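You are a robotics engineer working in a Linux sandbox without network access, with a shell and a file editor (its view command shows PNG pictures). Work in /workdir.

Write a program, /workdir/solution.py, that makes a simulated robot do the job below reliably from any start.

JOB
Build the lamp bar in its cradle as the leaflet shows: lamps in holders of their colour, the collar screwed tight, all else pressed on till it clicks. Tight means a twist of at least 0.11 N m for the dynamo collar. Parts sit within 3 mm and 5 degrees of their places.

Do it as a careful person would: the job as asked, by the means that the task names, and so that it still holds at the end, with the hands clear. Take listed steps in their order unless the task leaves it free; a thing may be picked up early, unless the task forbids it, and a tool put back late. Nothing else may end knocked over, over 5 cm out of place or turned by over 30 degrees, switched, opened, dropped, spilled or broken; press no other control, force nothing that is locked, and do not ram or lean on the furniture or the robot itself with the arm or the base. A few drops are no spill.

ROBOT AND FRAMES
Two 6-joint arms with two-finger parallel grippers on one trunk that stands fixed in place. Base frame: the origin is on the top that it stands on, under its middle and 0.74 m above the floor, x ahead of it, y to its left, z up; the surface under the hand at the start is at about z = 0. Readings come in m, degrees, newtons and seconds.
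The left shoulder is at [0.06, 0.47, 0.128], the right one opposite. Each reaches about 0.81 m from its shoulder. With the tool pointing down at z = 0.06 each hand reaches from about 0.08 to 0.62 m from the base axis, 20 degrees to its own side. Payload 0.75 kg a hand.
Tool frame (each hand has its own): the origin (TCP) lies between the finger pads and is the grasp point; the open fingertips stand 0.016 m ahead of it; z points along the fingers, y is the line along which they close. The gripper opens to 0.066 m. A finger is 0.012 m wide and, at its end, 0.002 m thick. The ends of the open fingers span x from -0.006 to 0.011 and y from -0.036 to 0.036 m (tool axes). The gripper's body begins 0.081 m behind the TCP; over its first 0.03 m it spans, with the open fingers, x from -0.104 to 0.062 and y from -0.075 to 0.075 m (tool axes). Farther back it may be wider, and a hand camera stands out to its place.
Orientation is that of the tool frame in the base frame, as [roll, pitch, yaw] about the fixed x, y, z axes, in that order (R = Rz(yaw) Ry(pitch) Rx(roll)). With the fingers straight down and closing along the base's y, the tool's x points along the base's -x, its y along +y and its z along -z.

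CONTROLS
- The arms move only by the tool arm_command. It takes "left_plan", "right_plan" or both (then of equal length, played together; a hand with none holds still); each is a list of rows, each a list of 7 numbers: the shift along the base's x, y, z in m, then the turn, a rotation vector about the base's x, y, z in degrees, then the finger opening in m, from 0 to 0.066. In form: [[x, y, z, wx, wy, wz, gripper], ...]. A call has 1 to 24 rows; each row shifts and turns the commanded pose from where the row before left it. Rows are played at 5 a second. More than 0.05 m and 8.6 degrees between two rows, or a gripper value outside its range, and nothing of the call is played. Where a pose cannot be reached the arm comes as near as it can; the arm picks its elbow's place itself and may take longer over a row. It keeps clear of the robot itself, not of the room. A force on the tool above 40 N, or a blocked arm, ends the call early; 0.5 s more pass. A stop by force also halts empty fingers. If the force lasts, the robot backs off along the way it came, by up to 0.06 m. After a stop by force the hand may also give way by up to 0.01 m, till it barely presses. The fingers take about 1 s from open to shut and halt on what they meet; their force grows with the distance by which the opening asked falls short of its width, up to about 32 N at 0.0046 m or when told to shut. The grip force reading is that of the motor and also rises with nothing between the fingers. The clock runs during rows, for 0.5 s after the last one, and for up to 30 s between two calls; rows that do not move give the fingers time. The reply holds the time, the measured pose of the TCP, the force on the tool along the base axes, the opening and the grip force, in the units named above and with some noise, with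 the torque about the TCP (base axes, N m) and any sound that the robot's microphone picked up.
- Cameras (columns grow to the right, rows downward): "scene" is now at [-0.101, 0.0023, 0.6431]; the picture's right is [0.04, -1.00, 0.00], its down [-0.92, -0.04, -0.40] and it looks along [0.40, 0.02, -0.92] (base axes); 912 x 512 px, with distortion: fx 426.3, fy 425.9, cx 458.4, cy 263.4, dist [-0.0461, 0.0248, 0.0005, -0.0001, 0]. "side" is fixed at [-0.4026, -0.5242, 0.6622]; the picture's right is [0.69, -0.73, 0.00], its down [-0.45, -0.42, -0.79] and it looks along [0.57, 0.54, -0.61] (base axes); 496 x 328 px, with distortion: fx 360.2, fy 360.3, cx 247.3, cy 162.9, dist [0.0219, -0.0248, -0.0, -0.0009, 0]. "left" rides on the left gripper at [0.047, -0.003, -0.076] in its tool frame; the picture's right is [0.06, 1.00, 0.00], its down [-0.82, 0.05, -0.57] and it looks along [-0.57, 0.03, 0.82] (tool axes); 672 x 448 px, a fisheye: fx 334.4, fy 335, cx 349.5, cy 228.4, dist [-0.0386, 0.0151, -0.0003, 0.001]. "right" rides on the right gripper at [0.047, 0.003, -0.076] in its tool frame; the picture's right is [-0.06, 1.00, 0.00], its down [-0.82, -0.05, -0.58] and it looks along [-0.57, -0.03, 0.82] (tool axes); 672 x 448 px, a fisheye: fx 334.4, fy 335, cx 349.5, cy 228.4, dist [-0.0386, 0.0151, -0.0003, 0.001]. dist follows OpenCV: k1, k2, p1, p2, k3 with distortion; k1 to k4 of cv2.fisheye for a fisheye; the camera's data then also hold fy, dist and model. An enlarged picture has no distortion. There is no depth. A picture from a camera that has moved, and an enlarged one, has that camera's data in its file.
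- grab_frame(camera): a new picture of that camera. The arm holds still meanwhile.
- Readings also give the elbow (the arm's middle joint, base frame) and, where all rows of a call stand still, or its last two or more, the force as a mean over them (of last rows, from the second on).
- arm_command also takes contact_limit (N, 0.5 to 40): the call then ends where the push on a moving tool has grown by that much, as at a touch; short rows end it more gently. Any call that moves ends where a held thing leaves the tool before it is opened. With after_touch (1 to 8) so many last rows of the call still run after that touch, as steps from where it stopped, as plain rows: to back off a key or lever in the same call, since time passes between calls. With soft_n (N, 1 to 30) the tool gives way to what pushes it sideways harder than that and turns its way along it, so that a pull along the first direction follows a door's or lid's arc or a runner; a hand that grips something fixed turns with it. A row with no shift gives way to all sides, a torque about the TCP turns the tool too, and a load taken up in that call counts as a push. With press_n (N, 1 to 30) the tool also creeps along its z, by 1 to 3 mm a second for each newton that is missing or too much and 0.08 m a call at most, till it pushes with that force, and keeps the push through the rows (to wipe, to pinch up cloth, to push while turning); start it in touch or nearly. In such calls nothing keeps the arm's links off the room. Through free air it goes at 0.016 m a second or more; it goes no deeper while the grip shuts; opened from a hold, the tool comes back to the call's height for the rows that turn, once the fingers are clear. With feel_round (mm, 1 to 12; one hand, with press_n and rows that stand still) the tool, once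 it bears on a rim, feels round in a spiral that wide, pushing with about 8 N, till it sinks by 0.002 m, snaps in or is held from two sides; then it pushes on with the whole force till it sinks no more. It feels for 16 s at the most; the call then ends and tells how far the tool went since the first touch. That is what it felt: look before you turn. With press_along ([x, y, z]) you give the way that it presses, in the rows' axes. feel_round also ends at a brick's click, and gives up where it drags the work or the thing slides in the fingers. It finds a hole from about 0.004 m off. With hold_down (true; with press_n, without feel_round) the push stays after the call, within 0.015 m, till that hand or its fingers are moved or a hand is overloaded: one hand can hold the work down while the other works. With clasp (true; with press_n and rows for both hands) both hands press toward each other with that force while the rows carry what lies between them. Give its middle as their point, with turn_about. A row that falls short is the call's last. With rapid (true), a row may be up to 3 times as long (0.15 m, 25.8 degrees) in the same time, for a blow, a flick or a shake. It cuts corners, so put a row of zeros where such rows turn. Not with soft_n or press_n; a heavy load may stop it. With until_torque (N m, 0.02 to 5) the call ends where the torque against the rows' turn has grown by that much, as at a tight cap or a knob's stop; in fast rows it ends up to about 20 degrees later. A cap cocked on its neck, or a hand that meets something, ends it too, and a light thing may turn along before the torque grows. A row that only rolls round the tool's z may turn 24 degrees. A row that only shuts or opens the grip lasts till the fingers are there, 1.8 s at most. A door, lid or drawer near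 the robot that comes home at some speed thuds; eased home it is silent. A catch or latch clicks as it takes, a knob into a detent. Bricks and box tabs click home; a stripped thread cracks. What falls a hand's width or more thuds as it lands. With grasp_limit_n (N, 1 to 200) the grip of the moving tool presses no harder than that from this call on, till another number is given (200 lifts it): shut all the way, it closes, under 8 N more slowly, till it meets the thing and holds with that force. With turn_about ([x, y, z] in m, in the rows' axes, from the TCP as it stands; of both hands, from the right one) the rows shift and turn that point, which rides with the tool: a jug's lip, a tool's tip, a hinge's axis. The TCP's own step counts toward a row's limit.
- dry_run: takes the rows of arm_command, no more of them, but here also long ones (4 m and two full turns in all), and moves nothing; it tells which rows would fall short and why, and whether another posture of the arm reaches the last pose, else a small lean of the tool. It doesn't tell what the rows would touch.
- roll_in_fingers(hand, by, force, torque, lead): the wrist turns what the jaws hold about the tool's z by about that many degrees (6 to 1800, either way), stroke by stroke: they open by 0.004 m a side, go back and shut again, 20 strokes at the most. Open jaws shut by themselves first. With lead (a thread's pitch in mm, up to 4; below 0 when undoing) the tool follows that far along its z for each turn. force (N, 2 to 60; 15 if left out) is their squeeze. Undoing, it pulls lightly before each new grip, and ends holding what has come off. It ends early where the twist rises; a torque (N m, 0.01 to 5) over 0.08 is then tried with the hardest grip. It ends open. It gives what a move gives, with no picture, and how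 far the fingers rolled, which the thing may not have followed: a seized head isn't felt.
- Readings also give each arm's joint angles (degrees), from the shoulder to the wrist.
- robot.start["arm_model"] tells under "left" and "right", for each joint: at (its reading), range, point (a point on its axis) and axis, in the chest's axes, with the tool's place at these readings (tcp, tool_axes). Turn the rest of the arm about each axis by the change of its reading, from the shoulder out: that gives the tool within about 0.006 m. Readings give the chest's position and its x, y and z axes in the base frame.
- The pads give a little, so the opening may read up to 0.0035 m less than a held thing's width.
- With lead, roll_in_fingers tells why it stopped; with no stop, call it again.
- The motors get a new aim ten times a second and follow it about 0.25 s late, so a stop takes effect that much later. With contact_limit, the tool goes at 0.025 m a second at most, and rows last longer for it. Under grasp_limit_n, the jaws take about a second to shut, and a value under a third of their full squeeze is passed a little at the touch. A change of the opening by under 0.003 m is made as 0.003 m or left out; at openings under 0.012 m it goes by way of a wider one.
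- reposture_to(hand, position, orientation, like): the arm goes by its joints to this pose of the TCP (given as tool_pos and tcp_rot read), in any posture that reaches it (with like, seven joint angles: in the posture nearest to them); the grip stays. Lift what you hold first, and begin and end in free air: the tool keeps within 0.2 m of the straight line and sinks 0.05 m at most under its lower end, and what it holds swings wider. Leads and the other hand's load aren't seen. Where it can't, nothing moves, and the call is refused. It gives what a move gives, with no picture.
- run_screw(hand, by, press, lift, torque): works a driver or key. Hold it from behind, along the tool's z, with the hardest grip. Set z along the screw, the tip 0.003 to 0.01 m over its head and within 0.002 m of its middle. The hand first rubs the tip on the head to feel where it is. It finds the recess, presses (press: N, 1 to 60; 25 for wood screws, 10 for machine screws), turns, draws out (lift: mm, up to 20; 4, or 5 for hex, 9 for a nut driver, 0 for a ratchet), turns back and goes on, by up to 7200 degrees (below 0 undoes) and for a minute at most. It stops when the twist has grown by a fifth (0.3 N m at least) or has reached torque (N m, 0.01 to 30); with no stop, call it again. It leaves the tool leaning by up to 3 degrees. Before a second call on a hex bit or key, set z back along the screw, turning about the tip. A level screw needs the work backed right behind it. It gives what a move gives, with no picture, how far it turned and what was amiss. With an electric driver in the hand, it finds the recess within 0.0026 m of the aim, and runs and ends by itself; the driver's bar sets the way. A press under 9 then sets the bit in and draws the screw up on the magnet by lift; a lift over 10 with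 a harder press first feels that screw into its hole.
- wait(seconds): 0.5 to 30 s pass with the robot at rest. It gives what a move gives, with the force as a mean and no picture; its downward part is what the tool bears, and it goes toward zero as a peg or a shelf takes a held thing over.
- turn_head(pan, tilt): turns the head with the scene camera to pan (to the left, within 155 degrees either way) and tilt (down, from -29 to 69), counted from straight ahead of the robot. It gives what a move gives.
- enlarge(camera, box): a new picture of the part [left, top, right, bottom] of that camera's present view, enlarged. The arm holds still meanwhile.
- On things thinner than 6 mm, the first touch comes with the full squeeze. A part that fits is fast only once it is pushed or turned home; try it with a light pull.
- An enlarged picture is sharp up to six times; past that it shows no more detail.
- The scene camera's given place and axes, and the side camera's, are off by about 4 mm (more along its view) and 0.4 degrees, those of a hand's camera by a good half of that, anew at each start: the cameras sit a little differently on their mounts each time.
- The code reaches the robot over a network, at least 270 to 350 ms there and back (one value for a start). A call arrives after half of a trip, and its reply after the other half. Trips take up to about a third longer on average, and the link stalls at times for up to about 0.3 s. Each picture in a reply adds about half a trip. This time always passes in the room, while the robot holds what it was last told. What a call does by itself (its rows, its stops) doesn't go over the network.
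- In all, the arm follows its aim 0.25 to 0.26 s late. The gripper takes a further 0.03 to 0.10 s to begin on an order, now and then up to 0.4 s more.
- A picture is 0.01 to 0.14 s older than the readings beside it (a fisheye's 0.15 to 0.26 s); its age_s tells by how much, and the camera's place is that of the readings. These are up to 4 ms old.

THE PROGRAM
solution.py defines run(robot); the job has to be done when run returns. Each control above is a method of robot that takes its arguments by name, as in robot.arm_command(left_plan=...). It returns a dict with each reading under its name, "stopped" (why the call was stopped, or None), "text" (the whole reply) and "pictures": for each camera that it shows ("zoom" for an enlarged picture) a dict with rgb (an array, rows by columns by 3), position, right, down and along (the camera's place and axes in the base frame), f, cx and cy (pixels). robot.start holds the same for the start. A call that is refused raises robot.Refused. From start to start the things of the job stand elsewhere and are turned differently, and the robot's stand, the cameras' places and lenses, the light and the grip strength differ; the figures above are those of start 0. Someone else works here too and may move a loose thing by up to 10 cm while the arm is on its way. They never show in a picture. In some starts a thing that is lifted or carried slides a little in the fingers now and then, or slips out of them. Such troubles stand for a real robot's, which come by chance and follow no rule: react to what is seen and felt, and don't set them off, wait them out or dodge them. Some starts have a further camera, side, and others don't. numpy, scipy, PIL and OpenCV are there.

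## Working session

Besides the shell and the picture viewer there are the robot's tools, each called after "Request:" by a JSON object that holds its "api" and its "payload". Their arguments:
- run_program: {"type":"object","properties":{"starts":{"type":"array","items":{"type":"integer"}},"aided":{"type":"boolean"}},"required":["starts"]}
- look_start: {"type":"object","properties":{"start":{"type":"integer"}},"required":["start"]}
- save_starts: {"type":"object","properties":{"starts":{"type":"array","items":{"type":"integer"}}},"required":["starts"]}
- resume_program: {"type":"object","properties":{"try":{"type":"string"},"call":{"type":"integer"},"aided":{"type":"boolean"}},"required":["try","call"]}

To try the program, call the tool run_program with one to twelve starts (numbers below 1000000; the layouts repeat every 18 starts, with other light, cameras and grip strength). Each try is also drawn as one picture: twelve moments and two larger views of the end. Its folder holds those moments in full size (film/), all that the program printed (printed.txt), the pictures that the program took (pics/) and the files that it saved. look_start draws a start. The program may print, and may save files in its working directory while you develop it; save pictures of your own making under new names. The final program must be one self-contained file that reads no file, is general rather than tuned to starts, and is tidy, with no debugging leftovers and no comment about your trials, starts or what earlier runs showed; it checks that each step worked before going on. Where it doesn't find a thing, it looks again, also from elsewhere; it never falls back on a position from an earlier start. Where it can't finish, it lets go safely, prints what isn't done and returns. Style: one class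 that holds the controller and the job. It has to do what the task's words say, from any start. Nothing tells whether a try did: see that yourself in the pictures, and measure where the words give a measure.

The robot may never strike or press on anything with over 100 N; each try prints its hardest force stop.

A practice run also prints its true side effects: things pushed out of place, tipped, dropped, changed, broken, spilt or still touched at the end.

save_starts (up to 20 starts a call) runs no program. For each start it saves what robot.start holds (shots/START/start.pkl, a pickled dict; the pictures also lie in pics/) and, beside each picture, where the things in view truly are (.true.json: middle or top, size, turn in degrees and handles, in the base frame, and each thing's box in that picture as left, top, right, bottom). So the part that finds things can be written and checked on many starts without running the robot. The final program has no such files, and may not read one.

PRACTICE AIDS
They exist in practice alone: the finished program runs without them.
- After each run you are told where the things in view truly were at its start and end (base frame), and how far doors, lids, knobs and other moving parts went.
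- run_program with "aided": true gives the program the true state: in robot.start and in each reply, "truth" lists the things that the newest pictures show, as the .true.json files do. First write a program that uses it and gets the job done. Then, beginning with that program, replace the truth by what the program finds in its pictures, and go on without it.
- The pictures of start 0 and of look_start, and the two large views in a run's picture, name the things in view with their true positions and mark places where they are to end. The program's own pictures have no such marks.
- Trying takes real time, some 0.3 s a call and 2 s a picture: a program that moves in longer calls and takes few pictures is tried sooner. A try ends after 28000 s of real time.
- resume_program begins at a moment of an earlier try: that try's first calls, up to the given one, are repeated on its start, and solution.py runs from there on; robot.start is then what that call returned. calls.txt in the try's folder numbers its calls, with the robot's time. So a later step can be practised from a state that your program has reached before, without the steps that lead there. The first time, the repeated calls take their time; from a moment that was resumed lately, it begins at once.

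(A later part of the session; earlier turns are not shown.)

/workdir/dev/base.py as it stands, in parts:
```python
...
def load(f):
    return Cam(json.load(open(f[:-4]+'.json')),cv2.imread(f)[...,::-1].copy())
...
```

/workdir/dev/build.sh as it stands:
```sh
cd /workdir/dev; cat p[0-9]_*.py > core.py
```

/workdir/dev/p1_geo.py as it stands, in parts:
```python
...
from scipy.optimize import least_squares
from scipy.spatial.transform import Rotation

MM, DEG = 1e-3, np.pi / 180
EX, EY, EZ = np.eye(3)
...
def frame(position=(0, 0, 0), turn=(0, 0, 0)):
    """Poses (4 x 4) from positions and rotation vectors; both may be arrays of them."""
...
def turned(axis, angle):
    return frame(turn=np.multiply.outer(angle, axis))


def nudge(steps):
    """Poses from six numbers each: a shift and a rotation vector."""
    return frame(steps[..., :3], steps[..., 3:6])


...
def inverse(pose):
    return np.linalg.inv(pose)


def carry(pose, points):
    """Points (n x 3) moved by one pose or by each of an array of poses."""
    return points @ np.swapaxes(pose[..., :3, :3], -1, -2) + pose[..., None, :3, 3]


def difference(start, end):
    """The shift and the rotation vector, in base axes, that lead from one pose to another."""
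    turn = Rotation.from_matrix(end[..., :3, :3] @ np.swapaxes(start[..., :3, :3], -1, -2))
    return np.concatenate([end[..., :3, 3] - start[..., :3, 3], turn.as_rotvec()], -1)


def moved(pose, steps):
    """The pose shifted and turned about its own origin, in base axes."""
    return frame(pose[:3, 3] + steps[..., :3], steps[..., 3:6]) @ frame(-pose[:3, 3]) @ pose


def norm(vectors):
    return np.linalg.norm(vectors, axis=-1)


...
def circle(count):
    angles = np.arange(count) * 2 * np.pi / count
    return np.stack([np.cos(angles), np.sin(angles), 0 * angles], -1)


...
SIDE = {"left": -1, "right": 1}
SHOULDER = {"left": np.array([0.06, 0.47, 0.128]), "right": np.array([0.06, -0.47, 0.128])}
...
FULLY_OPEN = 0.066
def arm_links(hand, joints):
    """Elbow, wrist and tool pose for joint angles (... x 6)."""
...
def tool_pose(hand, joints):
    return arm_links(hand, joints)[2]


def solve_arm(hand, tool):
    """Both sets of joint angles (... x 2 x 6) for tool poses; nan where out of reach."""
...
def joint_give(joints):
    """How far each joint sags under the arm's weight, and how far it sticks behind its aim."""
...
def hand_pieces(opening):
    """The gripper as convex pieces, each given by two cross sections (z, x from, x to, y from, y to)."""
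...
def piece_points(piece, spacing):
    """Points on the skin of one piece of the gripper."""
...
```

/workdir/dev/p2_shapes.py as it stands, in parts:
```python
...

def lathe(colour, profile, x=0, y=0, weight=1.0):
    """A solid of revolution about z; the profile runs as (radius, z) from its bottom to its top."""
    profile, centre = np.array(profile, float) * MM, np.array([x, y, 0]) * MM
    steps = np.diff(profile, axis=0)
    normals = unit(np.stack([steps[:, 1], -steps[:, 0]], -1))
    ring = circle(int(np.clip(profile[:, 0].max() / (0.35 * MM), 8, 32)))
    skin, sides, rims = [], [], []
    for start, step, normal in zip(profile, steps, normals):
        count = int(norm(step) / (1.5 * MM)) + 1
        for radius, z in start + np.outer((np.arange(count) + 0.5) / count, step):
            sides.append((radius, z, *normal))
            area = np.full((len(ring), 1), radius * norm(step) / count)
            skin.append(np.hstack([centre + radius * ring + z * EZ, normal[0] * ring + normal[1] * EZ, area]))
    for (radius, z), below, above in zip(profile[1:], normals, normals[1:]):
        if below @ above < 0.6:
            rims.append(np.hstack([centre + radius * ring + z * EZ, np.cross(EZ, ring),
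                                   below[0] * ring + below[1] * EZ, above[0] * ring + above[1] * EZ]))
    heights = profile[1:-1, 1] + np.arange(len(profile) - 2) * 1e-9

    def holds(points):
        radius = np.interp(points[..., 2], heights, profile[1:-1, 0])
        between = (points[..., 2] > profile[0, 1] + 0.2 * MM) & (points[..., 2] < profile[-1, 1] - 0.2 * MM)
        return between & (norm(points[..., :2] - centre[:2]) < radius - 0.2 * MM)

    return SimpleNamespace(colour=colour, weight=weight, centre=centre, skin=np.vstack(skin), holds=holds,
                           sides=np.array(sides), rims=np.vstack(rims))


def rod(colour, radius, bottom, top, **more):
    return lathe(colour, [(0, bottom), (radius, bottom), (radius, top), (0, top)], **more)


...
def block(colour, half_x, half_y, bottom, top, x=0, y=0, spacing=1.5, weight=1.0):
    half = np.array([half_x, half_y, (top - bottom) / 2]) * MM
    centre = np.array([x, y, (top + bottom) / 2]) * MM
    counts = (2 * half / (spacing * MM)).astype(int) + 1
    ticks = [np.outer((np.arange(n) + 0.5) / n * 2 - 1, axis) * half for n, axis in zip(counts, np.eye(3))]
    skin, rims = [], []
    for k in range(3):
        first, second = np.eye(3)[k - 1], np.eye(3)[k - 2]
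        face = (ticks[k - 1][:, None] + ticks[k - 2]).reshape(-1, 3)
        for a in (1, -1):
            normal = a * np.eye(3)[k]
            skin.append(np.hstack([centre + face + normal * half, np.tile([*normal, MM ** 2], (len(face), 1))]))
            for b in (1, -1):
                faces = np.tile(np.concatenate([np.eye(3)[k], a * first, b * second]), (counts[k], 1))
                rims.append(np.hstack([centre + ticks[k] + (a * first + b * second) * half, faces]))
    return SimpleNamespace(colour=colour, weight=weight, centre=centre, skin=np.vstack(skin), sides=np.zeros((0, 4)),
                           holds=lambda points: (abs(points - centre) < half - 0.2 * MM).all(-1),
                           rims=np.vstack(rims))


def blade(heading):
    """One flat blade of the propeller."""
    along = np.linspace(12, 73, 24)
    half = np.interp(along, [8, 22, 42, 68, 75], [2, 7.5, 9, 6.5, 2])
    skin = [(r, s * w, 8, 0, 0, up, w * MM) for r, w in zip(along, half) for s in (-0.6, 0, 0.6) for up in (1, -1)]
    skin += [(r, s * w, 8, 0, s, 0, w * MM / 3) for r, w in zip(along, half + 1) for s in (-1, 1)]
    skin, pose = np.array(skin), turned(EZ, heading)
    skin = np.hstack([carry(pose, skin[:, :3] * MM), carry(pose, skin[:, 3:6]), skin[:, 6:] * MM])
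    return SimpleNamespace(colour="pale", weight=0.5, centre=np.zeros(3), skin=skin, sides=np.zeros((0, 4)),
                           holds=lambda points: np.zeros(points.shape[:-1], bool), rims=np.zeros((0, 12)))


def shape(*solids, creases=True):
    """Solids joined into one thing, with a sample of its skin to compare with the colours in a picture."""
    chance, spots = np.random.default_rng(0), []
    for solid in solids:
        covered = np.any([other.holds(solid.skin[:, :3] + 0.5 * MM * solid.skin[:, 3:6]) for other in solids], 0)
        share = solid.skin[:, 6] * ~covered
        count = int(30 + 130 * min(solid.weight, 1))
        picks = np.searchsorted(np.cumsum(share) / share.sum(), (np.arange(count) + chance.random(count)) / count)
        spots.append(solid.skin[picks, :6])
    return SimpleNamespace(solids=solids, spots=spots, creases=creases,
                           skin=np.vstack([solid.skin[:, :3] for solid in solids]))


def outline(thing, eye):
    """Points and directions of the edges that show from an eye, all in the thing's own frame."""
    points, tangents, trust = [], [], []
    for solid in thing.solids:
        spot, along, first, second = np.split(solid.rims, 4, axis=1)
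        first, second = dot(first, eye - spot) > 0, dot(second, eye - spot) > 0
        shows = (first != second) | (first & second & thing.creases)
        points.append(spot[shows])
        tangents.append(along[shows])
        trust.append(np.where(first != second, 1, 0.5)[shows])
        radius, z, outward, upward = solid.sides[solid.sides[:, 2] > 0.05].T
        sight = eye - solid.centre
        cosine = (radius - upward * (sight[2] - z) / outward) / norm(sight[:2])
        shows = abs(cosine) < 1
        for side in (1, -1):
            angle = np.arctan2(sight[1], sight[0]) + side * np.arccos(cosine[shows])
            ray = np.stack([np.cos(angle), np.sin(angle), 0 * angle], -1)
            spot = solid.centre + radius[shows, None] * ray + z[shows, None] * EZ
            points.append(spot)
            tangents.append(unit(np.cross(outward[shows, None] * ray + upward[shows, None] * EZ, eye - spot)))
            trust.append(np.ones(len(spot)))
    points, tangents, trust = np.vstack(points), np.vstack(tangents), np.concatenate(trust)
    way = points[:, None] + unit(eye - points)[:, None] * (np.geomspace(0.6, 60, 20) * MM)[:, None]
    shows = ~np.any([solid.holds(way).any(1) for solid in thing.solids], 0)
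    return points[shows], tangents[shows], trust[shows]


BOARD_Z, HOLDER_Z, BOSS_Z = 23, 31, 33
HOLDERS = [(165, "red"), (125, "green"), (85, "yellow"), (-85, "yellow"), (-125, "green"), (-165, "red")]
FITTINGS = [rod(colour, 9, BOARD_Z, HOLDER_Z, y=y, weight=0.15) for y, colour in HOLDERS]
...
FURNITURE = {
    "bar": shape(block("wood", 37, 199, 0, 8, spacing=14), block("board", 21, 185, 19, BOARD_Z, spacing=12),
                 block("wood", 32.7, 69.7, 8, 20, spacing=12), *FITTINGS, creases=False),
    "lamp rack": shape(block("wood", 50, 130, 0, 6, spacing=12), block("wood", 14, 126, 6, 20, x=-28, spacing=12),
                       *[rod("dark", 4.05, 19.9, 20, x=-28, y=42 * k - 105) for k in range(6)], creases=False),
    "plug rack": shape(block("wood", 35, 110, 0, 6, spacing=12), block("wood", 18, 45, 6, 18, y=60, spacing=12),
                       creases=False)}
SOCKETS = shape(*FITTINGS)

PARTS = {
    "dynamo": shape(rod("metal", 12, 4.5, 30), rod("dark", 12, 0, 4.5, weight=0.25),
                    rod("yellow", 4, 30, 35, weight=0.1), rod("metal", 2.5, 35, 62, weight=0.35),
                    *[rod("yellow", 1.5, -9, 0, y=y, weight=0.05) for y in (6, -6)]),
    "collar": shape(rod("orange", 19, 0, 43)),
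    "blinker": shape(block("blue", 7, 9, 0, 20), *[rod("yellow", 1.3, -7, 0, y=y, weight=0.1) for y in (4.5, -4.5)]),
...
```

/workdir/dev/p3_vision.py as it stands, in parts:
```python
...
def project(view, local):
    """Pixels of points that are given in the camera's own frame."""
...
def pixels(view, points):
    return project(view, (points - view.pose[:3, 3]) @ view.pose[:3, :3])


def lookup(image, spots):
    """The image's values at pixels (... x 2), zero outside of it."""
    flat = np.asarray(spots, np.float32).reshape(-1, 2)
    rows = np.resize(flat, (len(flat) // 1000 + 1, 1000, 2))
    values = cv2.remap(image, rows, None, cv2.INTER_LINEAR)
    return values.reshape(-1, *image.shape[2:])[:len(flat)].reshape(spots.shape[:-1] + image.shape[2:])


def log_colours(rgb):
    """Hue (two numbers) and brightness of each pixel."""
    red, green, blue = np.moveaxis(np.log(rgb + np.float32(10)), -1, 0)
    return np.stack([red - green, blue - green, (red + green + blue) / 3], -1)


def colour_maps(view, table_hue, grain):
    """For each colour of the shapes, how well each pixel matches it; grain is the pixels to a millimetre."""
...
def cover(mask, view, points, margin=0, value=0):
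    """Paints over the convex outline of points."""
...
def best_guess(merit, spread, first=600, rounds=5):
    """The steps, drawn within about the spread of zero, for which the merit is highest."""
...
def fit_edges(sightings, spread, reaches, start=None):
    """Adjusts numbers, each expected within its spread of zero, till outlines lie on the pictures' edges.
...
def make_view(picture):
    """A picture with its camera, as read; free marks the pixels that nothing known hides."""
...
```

View /tmp/a.png

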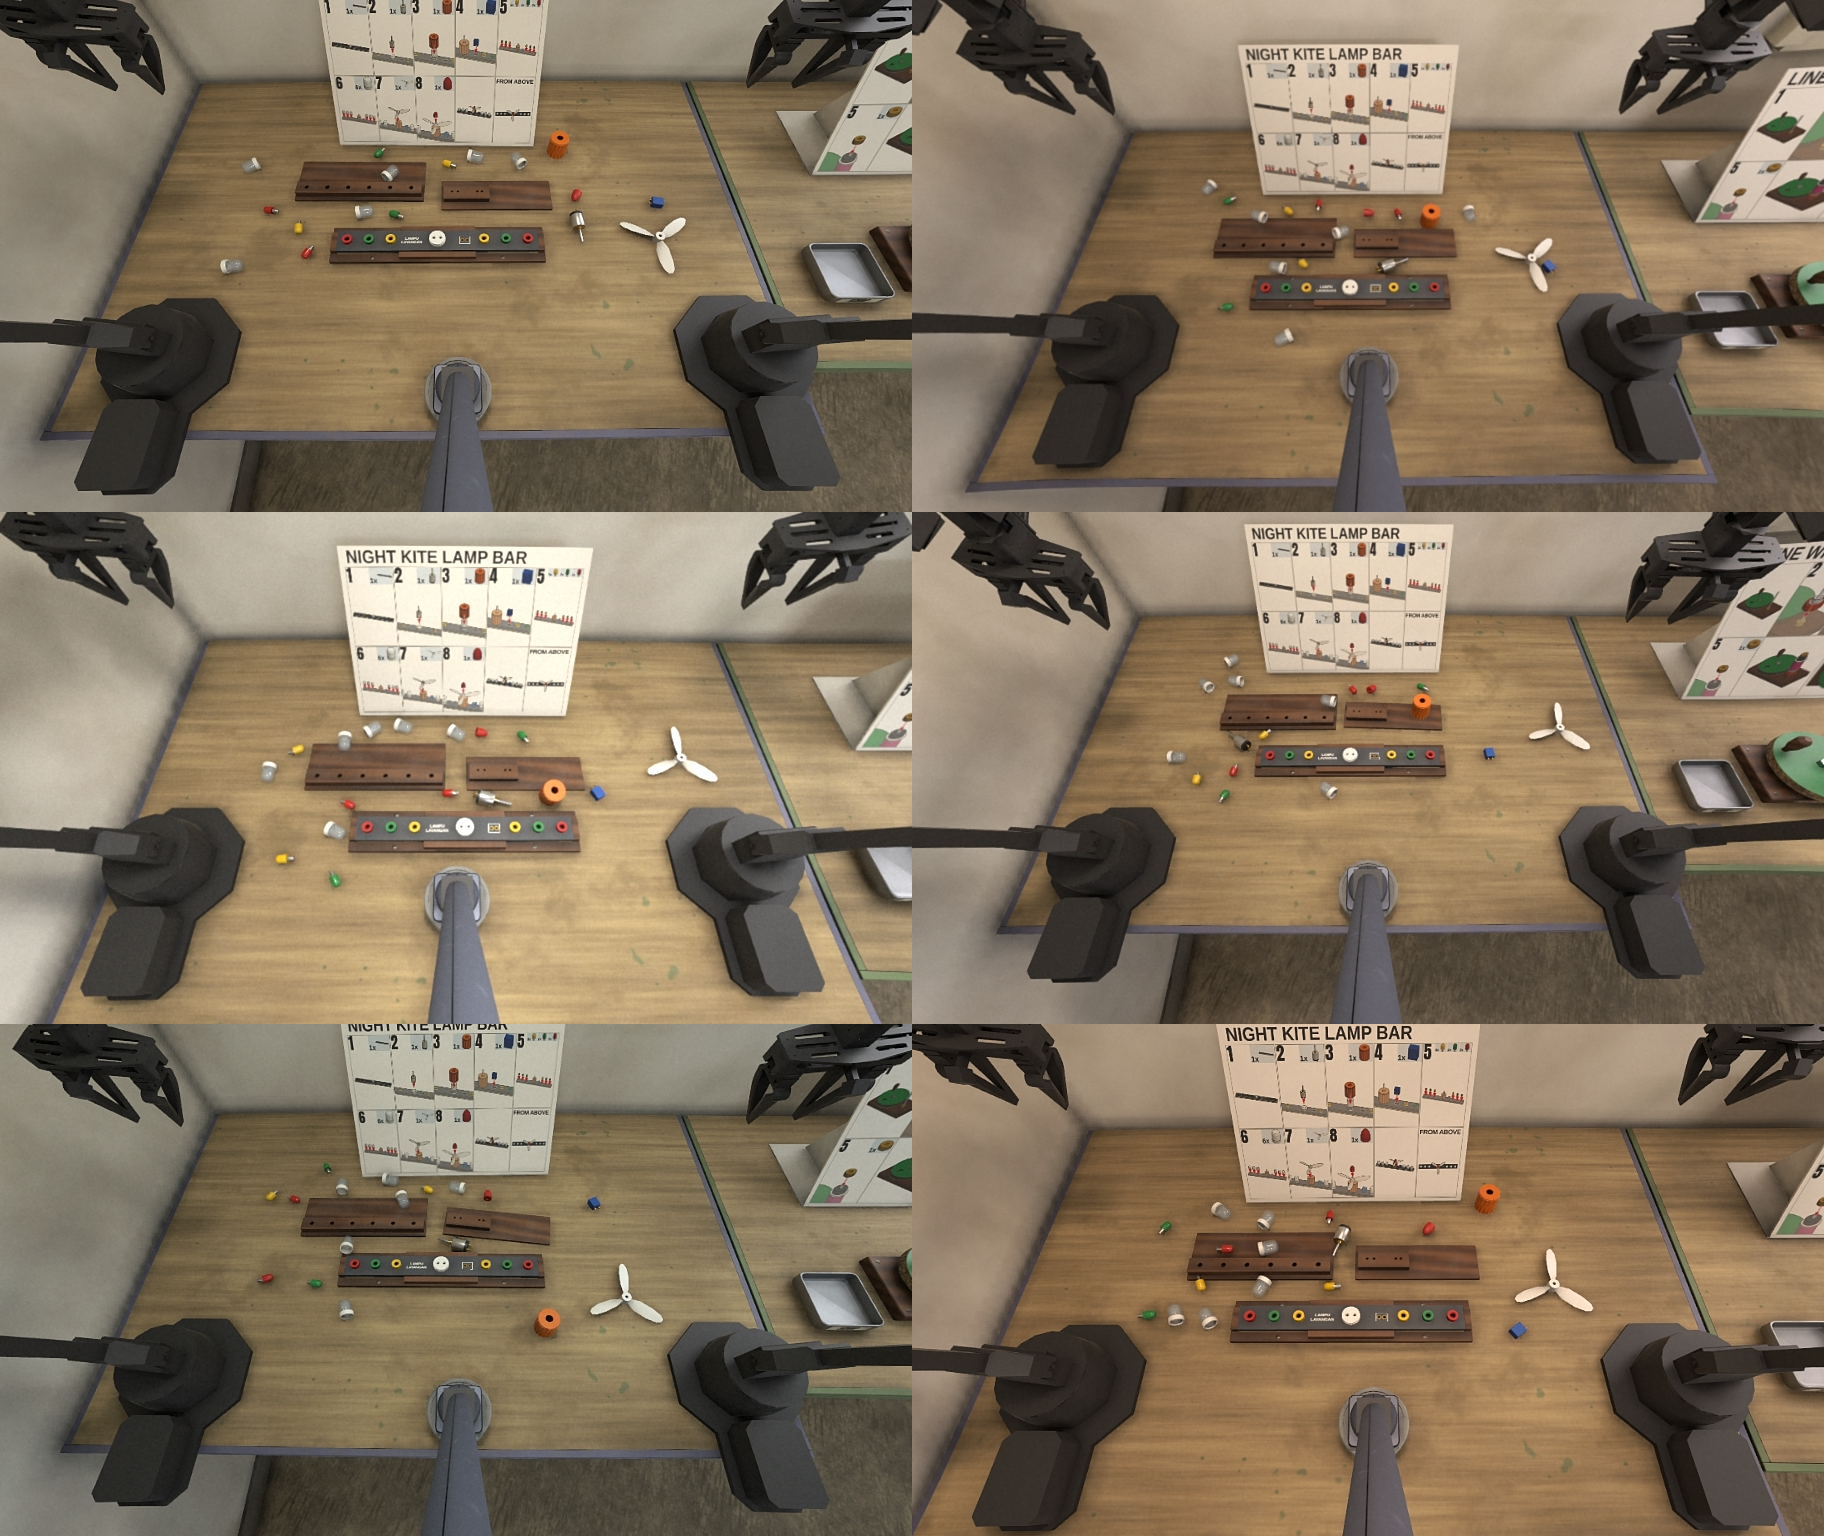

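```bash
cd /workdir/dev; python - <<'E'
s=open('p2_shapes.py').read()
s=s.replace('''    def holds(points):
        radius = np.interp(points[..., 2], heights, profile[1:-1, 0])
        between = (points[..., 2] > profile[0, 1] + 0.2 * MM) & (points[..., 2] < profile[-1, 1] - 0.2 * MM)
        return between & (norm(points[..., :2] - centre[:2]) < radius - 0.2 * MM)

    return SimpleNamespace(colour=colour, weight=weight, centre=centre, skin=np.vstack(skin), holds=holds,
''','''    def gap(points):
        z = points[..., 2]
        out = np.hypot(points[..., 0] - centre[0], points[..., 1] - centre[1]) - np.interp(z, heights, profile[1:-1, 0])
        return signed_gap(out, np.maximum(profile[0, 1] - z, z - profile[-1, 1]))

    return SimpleNamespace(colour=colour, weight=weight, centre=centre, skin=np.vstack(skin), gap=gap,
''')
s=s.replace('''def lathe(''','''def signed_gap(*beyond):
    """The distance to a solid (negative inside) from how far points lie beyond each pair of its faces."""
    return np.sqrt(sum(np.maximum(b, 0) ** 2 for b in beyond)) + np.minimum(np.max(beyond, 0), 0)


def lathe(''')
s=s.replace('''                           holds=lambda points: (abs(points - centre) < half - 0.2 * MM).all(-1),
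''','''                           gap=lambda points: signed_gap(*np.moveaxis(abs(points - centre) - half, -1, 0)),
''')
s=s.replace('''                           holds=lambda points: np.zeros(points.shape[:-1], bool), rims=np.zeros((0, 12)))''','''                           gap=lambda points: bounds.gap(points @ pose[:3, :3]), rims=np.zeros((0, 12)))''')
s=s.replace('''    skin, pose = np.array(skin), turned(EZ, heading)
''','''    skin, pose, bounds = np.array(skin), turned(EZ, heading), block("pale", 33, 8, 5, 11, x=42, spacing=99)
''')
s=s.replace('''np.any([other.holds(solid.skin[:, :3] + 0.5 * MM * solid.skin[:, 3:6]) for other in solids], 0)''','''np.any([other.gap(solid.skin[:, :3] + 0.5 * MM * solid.skin[:, 3:6]) < 0
                          for other in solids if other is not solid], 0)''')
s=s.replace("np.any([solid.holds(way).any(1) for solid in thing.solids], 0)","(thing.gap(way) < -0.2 * MM).any(1)")
s=s.replace('''    return SimpleNamespace(solids=solids, spots=spots, creases=creases,
                           skin=np.vstack([solid.skin[:, :3] for solid in solids]))''','''    skin = np.vstack([np.vstack([solid.skin[:, :3], solid.rims[:, :3]]) for solid in solids])
    return SimpleNamespace(solids=solids, spots=spots, creases=creases, hull=skin[ConvexHull(skin).vertices],
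                           middle=solids[0].skin[:, :3].mean(0), size=norm(skin).max(),
                           gap=lambda points: np.min([solid.gap(points) for solid in solids], 0))''')
s=s.replace('''SOCKETS = shape(*FITTINGS)
''','''SOCKETS = shape(*FITTINGS)
LEAFLET, LEAFLET_LEAN = shape(block("pale", 1, 210, 0, 300, spacing=12), creases=False), turned(EY, 30 * DEG)
TABLE = np.array([(0.45, 0.6, 0), (0.45, -0.6, 0), (-0.45, -0.6, 0), (-0.45, 0.6, 0)])
TRUNK = shape(rod("dark", 52, 0, 45), block("dark", 40, 35, 45, 105, spacing=20),
              block("dark", 60, 27, 105, 400, x=-35, spacing=20))
ARM_FOOT = shape(rod("dark", 108, 0, 22), rod("dark", 75, 22, 160), block("dark", 60, 60, 0, 90, x=-140, spacing=20))
''')
open('p2_shapes.py','w').write(s)
s=open('p1_geo.py').read()
s=s.replace("from scipy.spatial.transform","from scipy.spatial import ConvexHull\nfrom scipy.spatial.transform")
open('p1_geo.py','w').write(s)
E
cat > p4_control.py <<'E'
# ---------------------------------------------------------------- the controller and the job


class Trouble(Exception):
    """A step did not work out."""


class LampBarBuilder:
    PARKED = np.array([5, -15, 95, 0, 90, 0]) * DEG
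    # Expected errors of an arm: its joints' zeros, its foot's pose and its camera's pose on the hand.
    ARM_SPREAD = np.array([2 * DEG] * 6 + [6 * MM, 6 * MM, 3 * MM] + [0.5 * DEG] * 3
                          + [2.2 * MM, 2.2 * MM, 3.5 * MM] + [0.25 * DEG] * 3)

    def __init__(self, robot):
        self.robot, self.reply = robot, robot.start
        self.wide = {name: make_view(robot.start["pictures"][name]) for name in ("scene", *SIDE)}
        self.mount = {hand: inverse(self.read_pose(hand)) @ self.wide[hand].read for hand in SIDE}
        self.aim = {hand: self.joints(hand) - joint_give(self.joints(hand))[0] for hand in SIDE}
        self.opening = dict.fromkeys(SIDE, FULLY_OPEN)
        self.errors = {hand: np.zeros(18) for hand in SIDE}
        self.fixes = {hand: [] for hand in SIDE}
        self.scene_error, self.table_hue = np.eye(4), {}
        self.furniture, self.leaflet = {}, None
        self.loose, self.fitted, self.held = [], [], None

    # ------------------------------------------------------------ moving

    def call(self, control, **arguments):
        reply = getattr(self.robot, control)(**arguments)
        if "left_tool_pos" in reply:
            self.reply = reply
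        return reply

    def joints(self, hand):
        return np.delete(self.reply[hand + "_joint angles"], 2) * DEG

    def read_pose(self, hand):
        turn = Rotation.from_euler("xyz", self.reply[hand + "_tcp_rot"], degrees=True)
        return frame(self.reply[hand + "_tool_pos"], turn.as_rotvec())

    @staticmethod
    def foot(hand, errors):
        return frame(SHOULDER[hand]) @ nudge(errors[6:12]) @ frame(-SHOULDER[hand])

    def true_pose(self, hand, joints, errors=None):
        """Where the tool truly is at these joint readings."""
        errors = self.errors[hand] if errors is None else errors
        return self.foot(hand, errors) @ tool_pose(hand, joints + errors[:6])

    def postures(self, hand, tool):
        """The joint readings (... x 2 x 6) at which the tool truly has these poses."""
        return solve_arm(hand, inverse(self.foot(hand, self.errors[hand])) @ tool) - self.errors[hand][:6]

    def posture(self, hand, tool, like=None):
        """Of the postures for a tool pose, the one nearest to the given or the present one."""
        like = self.joints(hand) if like is None else like
        options = self.postures(hand, tool)
        if np.isnan(options).any():
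            raise Trouble("a pose is out of reach")
        options = like + (options - like + np.pi) % (2 * np.pi) - np.pi
        return options[np.argmin(norm(options - like))]

    def tool(self, hand):
        """Where the tool truly is now."""
        joints = self.joints(hand)
        return self.true_pose(hand, joints) @ inverse(tool_pose(hand, joints)) @ self.read_pose(hand)

    def play(self, hand, rows, **options):
        rows = np.reshape(rows, (-1, 6))
        plan = np.column_stack([rows[:, :3], rows[:, 3:] / DEG, np.full(len(rows), self.opening[hand])]).tolist()
        for first in range(0, len(plan), 24):
            if self.call("arm_command", **{hand + "_plan": plan[first:first + 24]}, **options)["stopped"]:
                break
        return self.reply["stopped"]

    def follow(self, hand, postures, pace=1.0, **options):
        """Moves through postures, leading each joint by its sag and its friction."""
        before = self.joints(hand)
        sag, stick = joint_give(before)
        aims = [np.clip(self.aim[hand], before - sag - 1.3 * stick, before - sag + 1.3 * stick)]
        lead = aims[0] - (before - sag)
        for joints in postures:
            sag, stick = joint_give(joints)
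            lead = np.where(abs(joints - before) > 0.08 * DEG, np.sign(joints - before) * stick, lead)
            aims.append(joints - sag + lead)
            before = joints
        fine = np.vstack([np.linspace(a, b, 40, endpoint=False) for a, b in zip(aims, aims[1:])] + aims[-1:])
        poses = tool_pose(hand, fine)
        steps = difference(poses[:-1], poses[1:])
        effort = np.max([norm(steps[:, :3]) / 0.042, norm(steps[:, 3:]) / (7.8 * DEG),
                         abs(np.diff(fine, axis=0)).max(1) / (10 * DEG)], 0) + 1e-9
        effort = np.append(0, np.cumsum(effort))
        marks = np.linspace(0, effort[-1], int(effort[-1] / pace) + 2)
        poses = tool_pose(hand, np.stack([np.interp(marks, effort, column) for column in fine.T], -1))
        self.aim[hand] = aims[-1]
        return self.play(hand, difference(poses[:-1], poses[1:]), **options)

    def line(self, hand, goal, pace=0.6, **options):
        """Moves the tool straight to a pose."""
        start = self.tool(hand)
        step, postures = difference(start, goal), [self.joints(hand)]
        count = int(max(norm(step[:3]) / 0.015, norm(step[3:]) / (8 * DEG))) + 1
        for share in np.arange(1, count + 1) / count:
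            postures.append(self.posture(hand, moved(start, share * step), postures[-1]))
        return self.follow(hand, postures[1:], pace, **options)

    def miss(self, hand, goal, point=np.zeros(3)):
        """From where a point of the tool is to where it should be."""
        return (carry(goal, point[None]) - carry(self.tool(hand), point[None]))[0]

    def settle(self, hand, goal, tolerance=0.8 * MM, point=np.zeros(3), tries=6):
        """Corrects the tool's place till a point of it is within the tolerance; tells how far off it stays."""
        for _ in range(tries):
            if norm(self.miss(hand, goal, point)) < tolerance:
                break
            joints = self.joints(hand)
            self.follow(hand, [joints + self.posture(hand, goal) - self.posture(hand, self.tool(hand))])
        return norm(self.miss(hand, goal, point))

    def grip(self, hand, opening, **options):
        self.opening[hand] = float(np.clip(opening, 0, FULLY_OPEN))
        self.play(hand, np.zeros(6), **options)
        return self.reply[hand + "_gripper_width"]

E
cat > p5_seeing.py <<'E'
    # ------------------------------------------------------------ looking

    def camera_error(self, camera):
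        """What turns a camera's pose as it is read into its true one."""
        if camera == "scene":
            return self.scene_error
        read = self.read_pose(camera) @ self.mount[camera]
        return self.tool(camera) @ self.mount[camera] @ nudge(self.errors[camera][12:]) @ inverse(read)

    def camera_now(self, camera):
        """The camera's wide view as it stands now, without a new picture."""
        wide = self.wide[camera]
        if camera in SIDE:
            wide.read = self.read_pose(camera) @ self.mount[camera]
        wide.pose = self.camera_error(camera) @ wide.read
        return wide

    def look(self, camera, target=None, width=0.2):
        """A new picture; with a target, an enlarged one that takes in about that width around it."""
        if target is None:
            view = make_view(self.call("grab_frame", camera=camera)["pictures"][camera])
            self.wide[camera] = view
        else:
            wide = self.camera_now(camera)
            size = np.array(wide.rgb.shape[1::-1])
            share = np.clip(width / norm(target - wide.pose[:3, 3]) * wide.focal[0] / size[0], 1 / 6, 0.9)
            corner = np.clip(pixels(wide, target) - share * size / 2, 0, size * (1 - share))
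            box = [int(value) for value in (*corner, *(corner + share * size))]
            view = make_view(self.call("enlarge", camera=camera, box=box)["pictures"]["zoom"])
        view.camera, view.pose = camera, self.camera_error(camera) @ view.read
        self.mask_robot(view)
        if camera not in self.table_hue:
            self.table_hue[camera] = self.learn_table_hue(view)
        distance = view.pose[2, 3] / max(-view.pose[2, 2], 0.5) if target is None else norm(target - view.pose[:3, 3])
        view.grain = view.focal[0] / distance * MM
        view.maps = colour_maps(view, self.table_hue[camera], view.grain)
        return view

    def mask_robot(self, view):
        for hand in SIDE:
            tool, margin = self.tool(hand), 0.012 if view.camera == hand else 0.003
            for piece in hand_pieces(self.reply[hand + "_gripper_width"])[5 if view.camera == hand else 0:]:
                cover(view.free, view, carry(tool, piece_points(piece, 0.01)), margin * view.focal[0])
            if view.camera != hand:
                elbow, wrist, _ = arm_links(hand, self.joints(hand) + self.errors[hand][:6])
                ball = 0.035 * np.vstack([circle(8), EZ, -EZ])
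                for start, end in (SHOULDER[hand], elbow), (elbow, wrist):
                    cover(view.free, view, np.vstack([start + ball, end + ball]))
        for thing, pose in self.robot_body():
            for solid in thing.solids:
                cover(view.free, view, carry(pose, solid.rims[:, :3]))

    @staticmethod
    def robot_body():
        return [(TRUNK, np.eye(4))] + [(ARM_FOOT, frame(SHOULDER[hand] * [1, 1, 0])) for hand in SIDE]

    @staticmethod
    def learn_table_hue(view):
        spots = pixels(view, floor_grid(0.01)[15:-15, 20:-20])
        tones = lookup(log_colours(cv2.blur(view.rgb, (3, 3))), spots)[lookup(view.free, spots) > 0.99]
        hue = np.median(tones[:, :2], 0)
        for _ in range(3):
            hue = np.median(tones[norm(tones[:, :2] - hue) < 0.08, :2], 0)
        return hue

    # ------------------------------------------------------------ the workplace

    def find_bar(self, view):
        """The bar's pose, roughly, from the row of its coloured holders."""
        grid = floor_grid(2 * MM) + HOLDER_Z * MM * EZ
        spots = pixels(view, grid)
        plan = {name: cv2.blur(lookup(view.maps[name] * view.free, spots), (5, 5))
                for name in ("red", "green", "yellow", "pale")}
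        options = []
        for heading in np.arange(-45, 46) * DEG:
            score = sum(np.roll(plan[colour], np.int32(np.round([y * np.sin(heading) / 2, -y * np.cos(heading) / 2])),
                                (0, 1)) for y, colour in HOLDERS + [(0, "pale")])
            score = cv2.blur(score, (3, 3))
            options.append((score.max(), heading, *grid.reshape(-1, 3)[score.argmax(), :2]))
        score, heading, x, y = max(options)
        if score < 3:
            raise Trouble("the bar is not to be seen")
        return frame((x, y, 0), heading * EZ)

    def find_racks(self, view):
        """The racks' poses, roughly, from the dark wood beside the cradle."""
        grid = floor_grid(4 * MM) + 6 * MM * EZ
        wood = view.maps["wood"] * view.free
        cover(wood, view, carry(self.furniture["bar"], FURNITURE["bar"].hull), 2)
        patch = np.stack(np.meshgrid(*[np.arange(-40, 41) * 4 * MM] * 2, [3 * MM], indexing="ij"), -1)[:, :, 0]
        for name in "lamp rack", "plug rack":
            plan, options = lookup(wood, pixels(view, grid)), []
            for heading in np.arange(-90, 90, 3) * DEG:
                gap = FURNITURE[name].solids[0].gap(carry(turned(EZ, -heading), patch))
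                score = cv2.filter2D(plan, -1, np.float32((gap < 0) - 0.5 * (gap > 0) * (gap < 0.012)))
                options.append((score.max(), heading, *grid.reshape(-1, 3)[score.argmax(), :2]))
            _, heading, x, y = max(options)
            self.furniture[name] = frame((x, y, 0), heading * EZ)
            cover(wood, view, carry(self.furniture[name], FURNITURE[name].hull), 1)

    def find_leaflet(self, view):
        """The leaflet's pose from where its foot ends the table's hue."""
        def poses(steps):
            return self.furniture["bar"] @ frame(0.25 * EX) @ flat_steps(steps) @ LEAFLET_LEAN

        def merit(steps):
            shows = [lookup(view.maps["table"], pixels(view, carry(poses(steps), points))).mean(-1)
                     for points in (border * [1, 1 + 2 * reach, 1] - reach * 0.42 * EZ for reach in (0.01, 0.03))]
            hidden = lookup(view.maps["table"], pixels(view, carry(poses(steps), border * [1, 0.98, 1] + 0.004 * EZ)))
            return np.mean(shows, 0) - hidden.mean(-1)

        border = np.vstack([np.linspace(-0.21 * EY, 0.21 * EY, 30)]
                           + [np.linspace(0 * EZ, 0.1 * EZ, 12) + side * 0.21 * EY for side in (1, -1)])
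        self.leaflet = poses(best_guess(merit, (0.02, 0.02, 4 * DEG), first=3000)[0])

    def fit_furniture(self, views, with_camera):
        """Lays the outlines of the racks, and with the camera's own error also the bar's, on the pictures."""
        names = list(FURNITURE)

        def sightings(numbers):
            error = moved(self.wide["scene"].pose, numbers[:6]) @ inverse(self.wide["scene"].pose)
            return [(view, inverse(error @ view.pose) @ self.furniture[name] @ flat_steps(steps), FURNITURE[name])
                    for view in views for name, steps in zip(names, numbers[6:].reshape(-1, 3))]

        spread = np.array([4 * MM, 4 * MM, 7 * MM] + [0.4 * DEG] * 3 + [10 * MM, 10 * MM, 3 * DEG] * 3)
        spread[:9] *= 1 if with_camera else 1e-4
        numbers = fit_edges(sightings, spread, (12, 9, 6, 4, 3, 2))[0]
        for name, steps in zip(names, numbers[6:].reshape(-1, 3)):
            self.furniture[name] = self.furniture[name] @ flat_steps(steps)
        error = moved(self.wide["scene"].pose, numbers[:6]) @ inverse(self.wide["scene"].pose)
        self.scene_error = error @ self.scene_error
        for view in views + [self.wide["scene"]]:
            view.pose = self.scene_error @ view.read

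    def map_workplace(self):
        """Finds the bar, the racks and the leaflet, and calibrates the head's camera on them."""
        view = self.look("scene")
        self.furniture["bar"] = self.find_bar(view)
        self.find_racks(view)
        self.fit_furniture([self.look("scene", (self.furniture["bar"] @ [x, y, 0, 1])[:3], 0.36)
                            for x in (0.0, 0.13) for y in (0.16, -0.12)], with_camera=True)
        self.find_leaflet(view)

E
cat >> p3_vision.py <<'E'
def floor_grid(spacing):
    """Points (rows x columns x 3) on the table's plane, all over the robot's surroundings."""
    x, y = np.meshgrid(np.arange(-0.12, 0.72, spacing), np.arange(-0.6, 0.6, spacing), indexing="ij")
    return np.stack([x, y, 0 * x], -1)


def flat_steps(steps):
    """Poses from three numbers each: a shift along x and y and a turn about z."""
    return frame(steps * [1, 1, 0], steps * [0, 0, 1])


E
cat > fake.py <<'E'
from core import *
import core, glob, json, pickle, time
from base import grid
def pic(f):
    d=json.load(open(f[:-4]+'.json')); d['rgb']=cv2.imread(f)[...,::-1].copy(); return d
def draw(v,thing,pose,im=None,col=(255,0,255),r=12):
    im=v.rgb.copy() if im is None else im
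    P,_,_=outline(thing,(inverse(pose)@v.pose)[:3,3])
    for u in pixels(v,carry(pose,P)): cv2.circle(im,tuple(int(a*16) for a in np.clip(u,-9,2000)),r,col,-1,cv2.LINE_AA,4)
    return im
def truth(s):
    out={}
    for f in glob.glob(f'/workdir/shots/{s}/pics/*.true.json'):
        for t in json.load(open(f))['things']: out[tuple(t['centre'])]=t
    return list(out.values())
class Fake:
    def __init__(s,n):
        s.start=pickle.load(open(f'/workdir/shots/{n}/start.pkl','rb')); d=glob.glob(f'/workdir/runs/00[78]_start{n}')[0]
        s.wide=pic(d+'/pics/003_scene.png'); s.tiles=[pic(f) for f in sorted(glob.glob(d+'/pics/*zoom.png'))]; s.n=0
        q=LampBarBuilder.PARKED
        for h in SIDE:
            T=tool_pose(h,q); s.start[h+'_joint angles']=list(np.insert(q/DEG,2,0)); 
        s.park={}
        for h in SIDE:
            T=tool_pose(h,q); s.park.update({h+'_joint angles':list(np.insert(q/DEG,2,0)),h+'_tool_pos':T[:3,3],h+'_tcp_rot':Rotation.from_matrix(T[:3,:3]).as_euler('xyz',degrees=True),h+'_gripper_width':0.066})
    def grab_frame(s,camera): return dict(s.park,pictures={camera:s.wide})
    def enlarge(s,camera,box):
        s.n+=1; w=s.wide; K=np.array([[w['f'],0,w['cx']],[0,w['fy'],w['cy']],[0,0,1]])
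        c=cv2.undistortPoints(np.float64(box).reshape(2,1,2),K,np.array(w['dist']))[:,0]; f=912/(c[1,0]-c[0,0]); m=c.mean(0)
        x,y=np.meshgrid((np.arange(912)-456)/f+m[0],(np.arange(514)-257)/f+m[1]); v=make_view(w)
        acc=lookup(np.float32(w['rgb']),project(v,np.stack([x,y,x*0+1],-1)))*1e-4; ws=x*0+1e-4
        for t in s.tiles:
            u=np.stack([x*t['f']+t['cx'],y*t['f']+t['cy']],-1); H,W=t['rgb'].shape[:2]
            k=np.clip(np.minimum(np.minimum(u[...,0],W-1-u[...,0]),np.minimum(u[...,1],H-1-u[...,1]))/30,0,1)
            if k.max()>0:
                im=np.float32(t['rgb']); z=cv2.GaussianBlur(im,(0,0),0.4*t['f']/f) if t['f']/f>1.3 else im
                z=lookup(z,u); ref=lookup(np.float32(w['rgb']),project(v,np.stack([x,y,x*0+1],-1)))
                acc+=z*k[...,None]*(ref[k>0].mean()/z[k>0].mean()); ws+=k
        p=dict(s.tiles[0],rgb=np.uint8(np.clip(acc/ws[...,None]+.5,0,255)),f=f,cx=456-m[0]*f,cy=257-m[1]*f)
        return dict(s.park,pictures={'zoom':p})
E
cat > t5.py <<'E'
from fake import *
ims=[]
for n in map(int,sys.argv[1:]) if (sys:=__import__('sys')).argv[1:] else range(18):
    t=time.time(); b=LampBarBuilder(Fake(n)); b.map_workplace(); v=b.wide['scene']
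    B=b.furniture['bar']; f=lambda T:np.round([*T[:2,3]*1000,np.degrees(np.arctan2(T[1,0],T[0,0]))],1)
    d=difference(v.read,v.pose)
    print(n,f(B),[f(inverse(B)@T) for T in (b.furniture['lamp rack'],b.furniture['plug rack'],b.leaflet)],(d[:3]*1000).round(1),(d[3:]/DEG).round(2),b.table_hue['scene'].round(2),round(time.time()-t,1))
    im=draw(v,LEAFLET,b.leaflet)
    for k in FURNITURE: draw(v,FURNITURE[k],b.furniture[k],im,(0,255,255),8)
    im[v.free==0]//=2; im[v.free==0,2]+=60
    ims.append(im)
grid(ims[:6],2)
E
sh build.sh; python t5.py
```

```text
0 [172.7  35.1  -0.2] [array([130.3, 165.2,   0.1]), array([ 115.7, -115. ,    0.1]), array([250.5,   1. ,  -0.2])] [-1.6 -0.8  7.2] [ 0.27  0.01 -0.03] [ 0.12 -0.25] 7.5
1 [271.6  38.9   0.4] [array([154.3, 159.8,  -1. ]), array([ 116. , -115. ,   -0.1]), array([255.6,   8.4,  -0.6])] [-0.8 -0.2 -2.3] [-0.   -0.21  0.06] [ 0.17 -0.33] 7.4
2 [270.9  37.    0.3] [array([134.3, 148.5,   1.3]), array([ 111. , -159.9,    1.2]), array([253.5,  10.4,  -0.2])] [-1.3  1.8  6. ] [-0.51  0.    0.13] [ 0.19 -0.31] 7.0
3 [263.5  35.7  -0.2] [array([129.7, 165. ,   0. ]), array([ 115.8, -114.9,    0.2]), array([250.4,   0.6,   0.2])] [ 1.9 -0.4 -2.8] [0.15 0.22 0.  ] [ 0.14 -0.29] 5.9
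4 [166.8  39.6   0.5] [array([130.1, 165.1,   0.1]), array([ 115.8, -114.9,    0.1]), array([250.5,   0.7,   0.1])] [-1.6  1.1  2.6] [-0.23 -0.17  0.1 ] [ 0.22 -0.33] 3.9
5 [267.2  32.5  -0.2] [array([129.5, 164.9,   0.1]), array([ 115.7, -115. ,    0.1]), array([247.8, -44.4,  -0.3])] [-0.1 -1.4 13.7] [ 0.36  0.6  -0.09] [ 0.13 -0.31] 5.7
6 [114.8  -7.7  -0.2] [array([130.3, 165.1,  -0. ]), array([ 116.9, -115.1,   -1.1]), array([251.4,   0.5,   0.1])] [ 0.4  0.6 -5.4] [-0.19 -0.06  0.  ] [ 0.2  -0.32] 3.9
7 [272.1  39.5   0.1] [array([129.9, 165.1,   0.1]), array([ 115.7, -114.9,    0. ]), array([250.8,   0. ,   0.6])] [ 0.7  1.4 10.3] [-0.4   0.59  0.09] [ 0.16 -0.3 ] 6.6
8 [119.8 -14.8   0.4] [array([130.2, 165. ,  -0.1]), array([ 115.4, -115. ,    0.1]), array([250.1,   1.3,  -0.4])] [0.5 2.4 0.4] [-0.64  0.09  0.04] [ 0.16 -0.3 ] 7.1
9 [265.3  37.1   0.2] [array([129.8, 165.1,   0. ]), array([ 115.8, -114.9,    0.2]), array([255.9, -28.4,  -0.9])] [-0.8 -0.4  7.1] [ 0.17  0.25 -0.08] [ 0.2  -0.31] 5.6
10 [219.  -13.2   0.2] [array([129.8, 165. ,  -0. ]), array([ 115.6, -114.9,    0.1]), array([249.5,   0.7,  -0. ])] [ 1.9 -0.2  1.5] [0.15 0.48 0.04] [ 0.18 -0.29] 5.0
11 [265.9  41.3   0.4] [array([130.1, 165.2,   0. ]), array([117.9, -93.8,  -2. ]), array([251.7,   0.7,   0.2])] [-0.2  0.8  3.6] [-0.18  0.18  0.03] [ 0.2  -0.33] 4.7
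12 [274.1  39.2   0.2] [array([130.2, 165.2,   0.1]), array([ 155.5, -142.9,   11.4]), array([255.7,  -7.6,  -1.1])] [ 0.3 -0.2  7.8] [ 0.02  0.45 -0.02] [ 0.16 -0.28] 4.6
13 [218.8 -15.3  -0.3] [array([129.9, 165. ,   0.2]), array([ 104.2, -122.3,    2.7]), array([251. ,   0.9,  -0.6])] [ 3.1 -0.6  1.7] [ 0.25  0.76 -0.02] [ 0.2  -0.32] 7.4
14 [266.7  34.7  -0.4] [array([130.6, 165.3,   0.1]), array([ 109.2, -113. ,   -6.4]), array([251.5, -23.2,   1.1])] [ 0.9 -0.1 -5.2] [0.13 0.08 0.02] [ 0.13 -0.3 ] 8.1
15 [215.4 -15.5   0.2] [array([129.7, 165.1,   0.1]), array([ 115.6, -115. ,    0.1]), array([248. ,   1.2,  -0.7])] [-1.8  0.3  5.1] [-0.02 -0.12  0.06] [ 0.19 -0.29] 7.6
16 [221.8 -10.5   0. ] [array([130.3, 165. ,  -0.1]), array([ 115.9, -115.1,    0. ]), array([250.7,   0.3,   0.2])] [ 1.  -0.1 -1.4] [0.04 0.24 0.03] [ 0.17 -0.31] 7.0
17 [169.7  33.9   0.1] [array([130.5, 165.2,   0.1]), array([ 115.8, -115. ,    0.1]), array([257.6,   2.4,   0.5])] [-1.5 -0.7 -1.4] [ 0.23 -0.25 -0.01] [ 0.25 -0.36] 5.5
```

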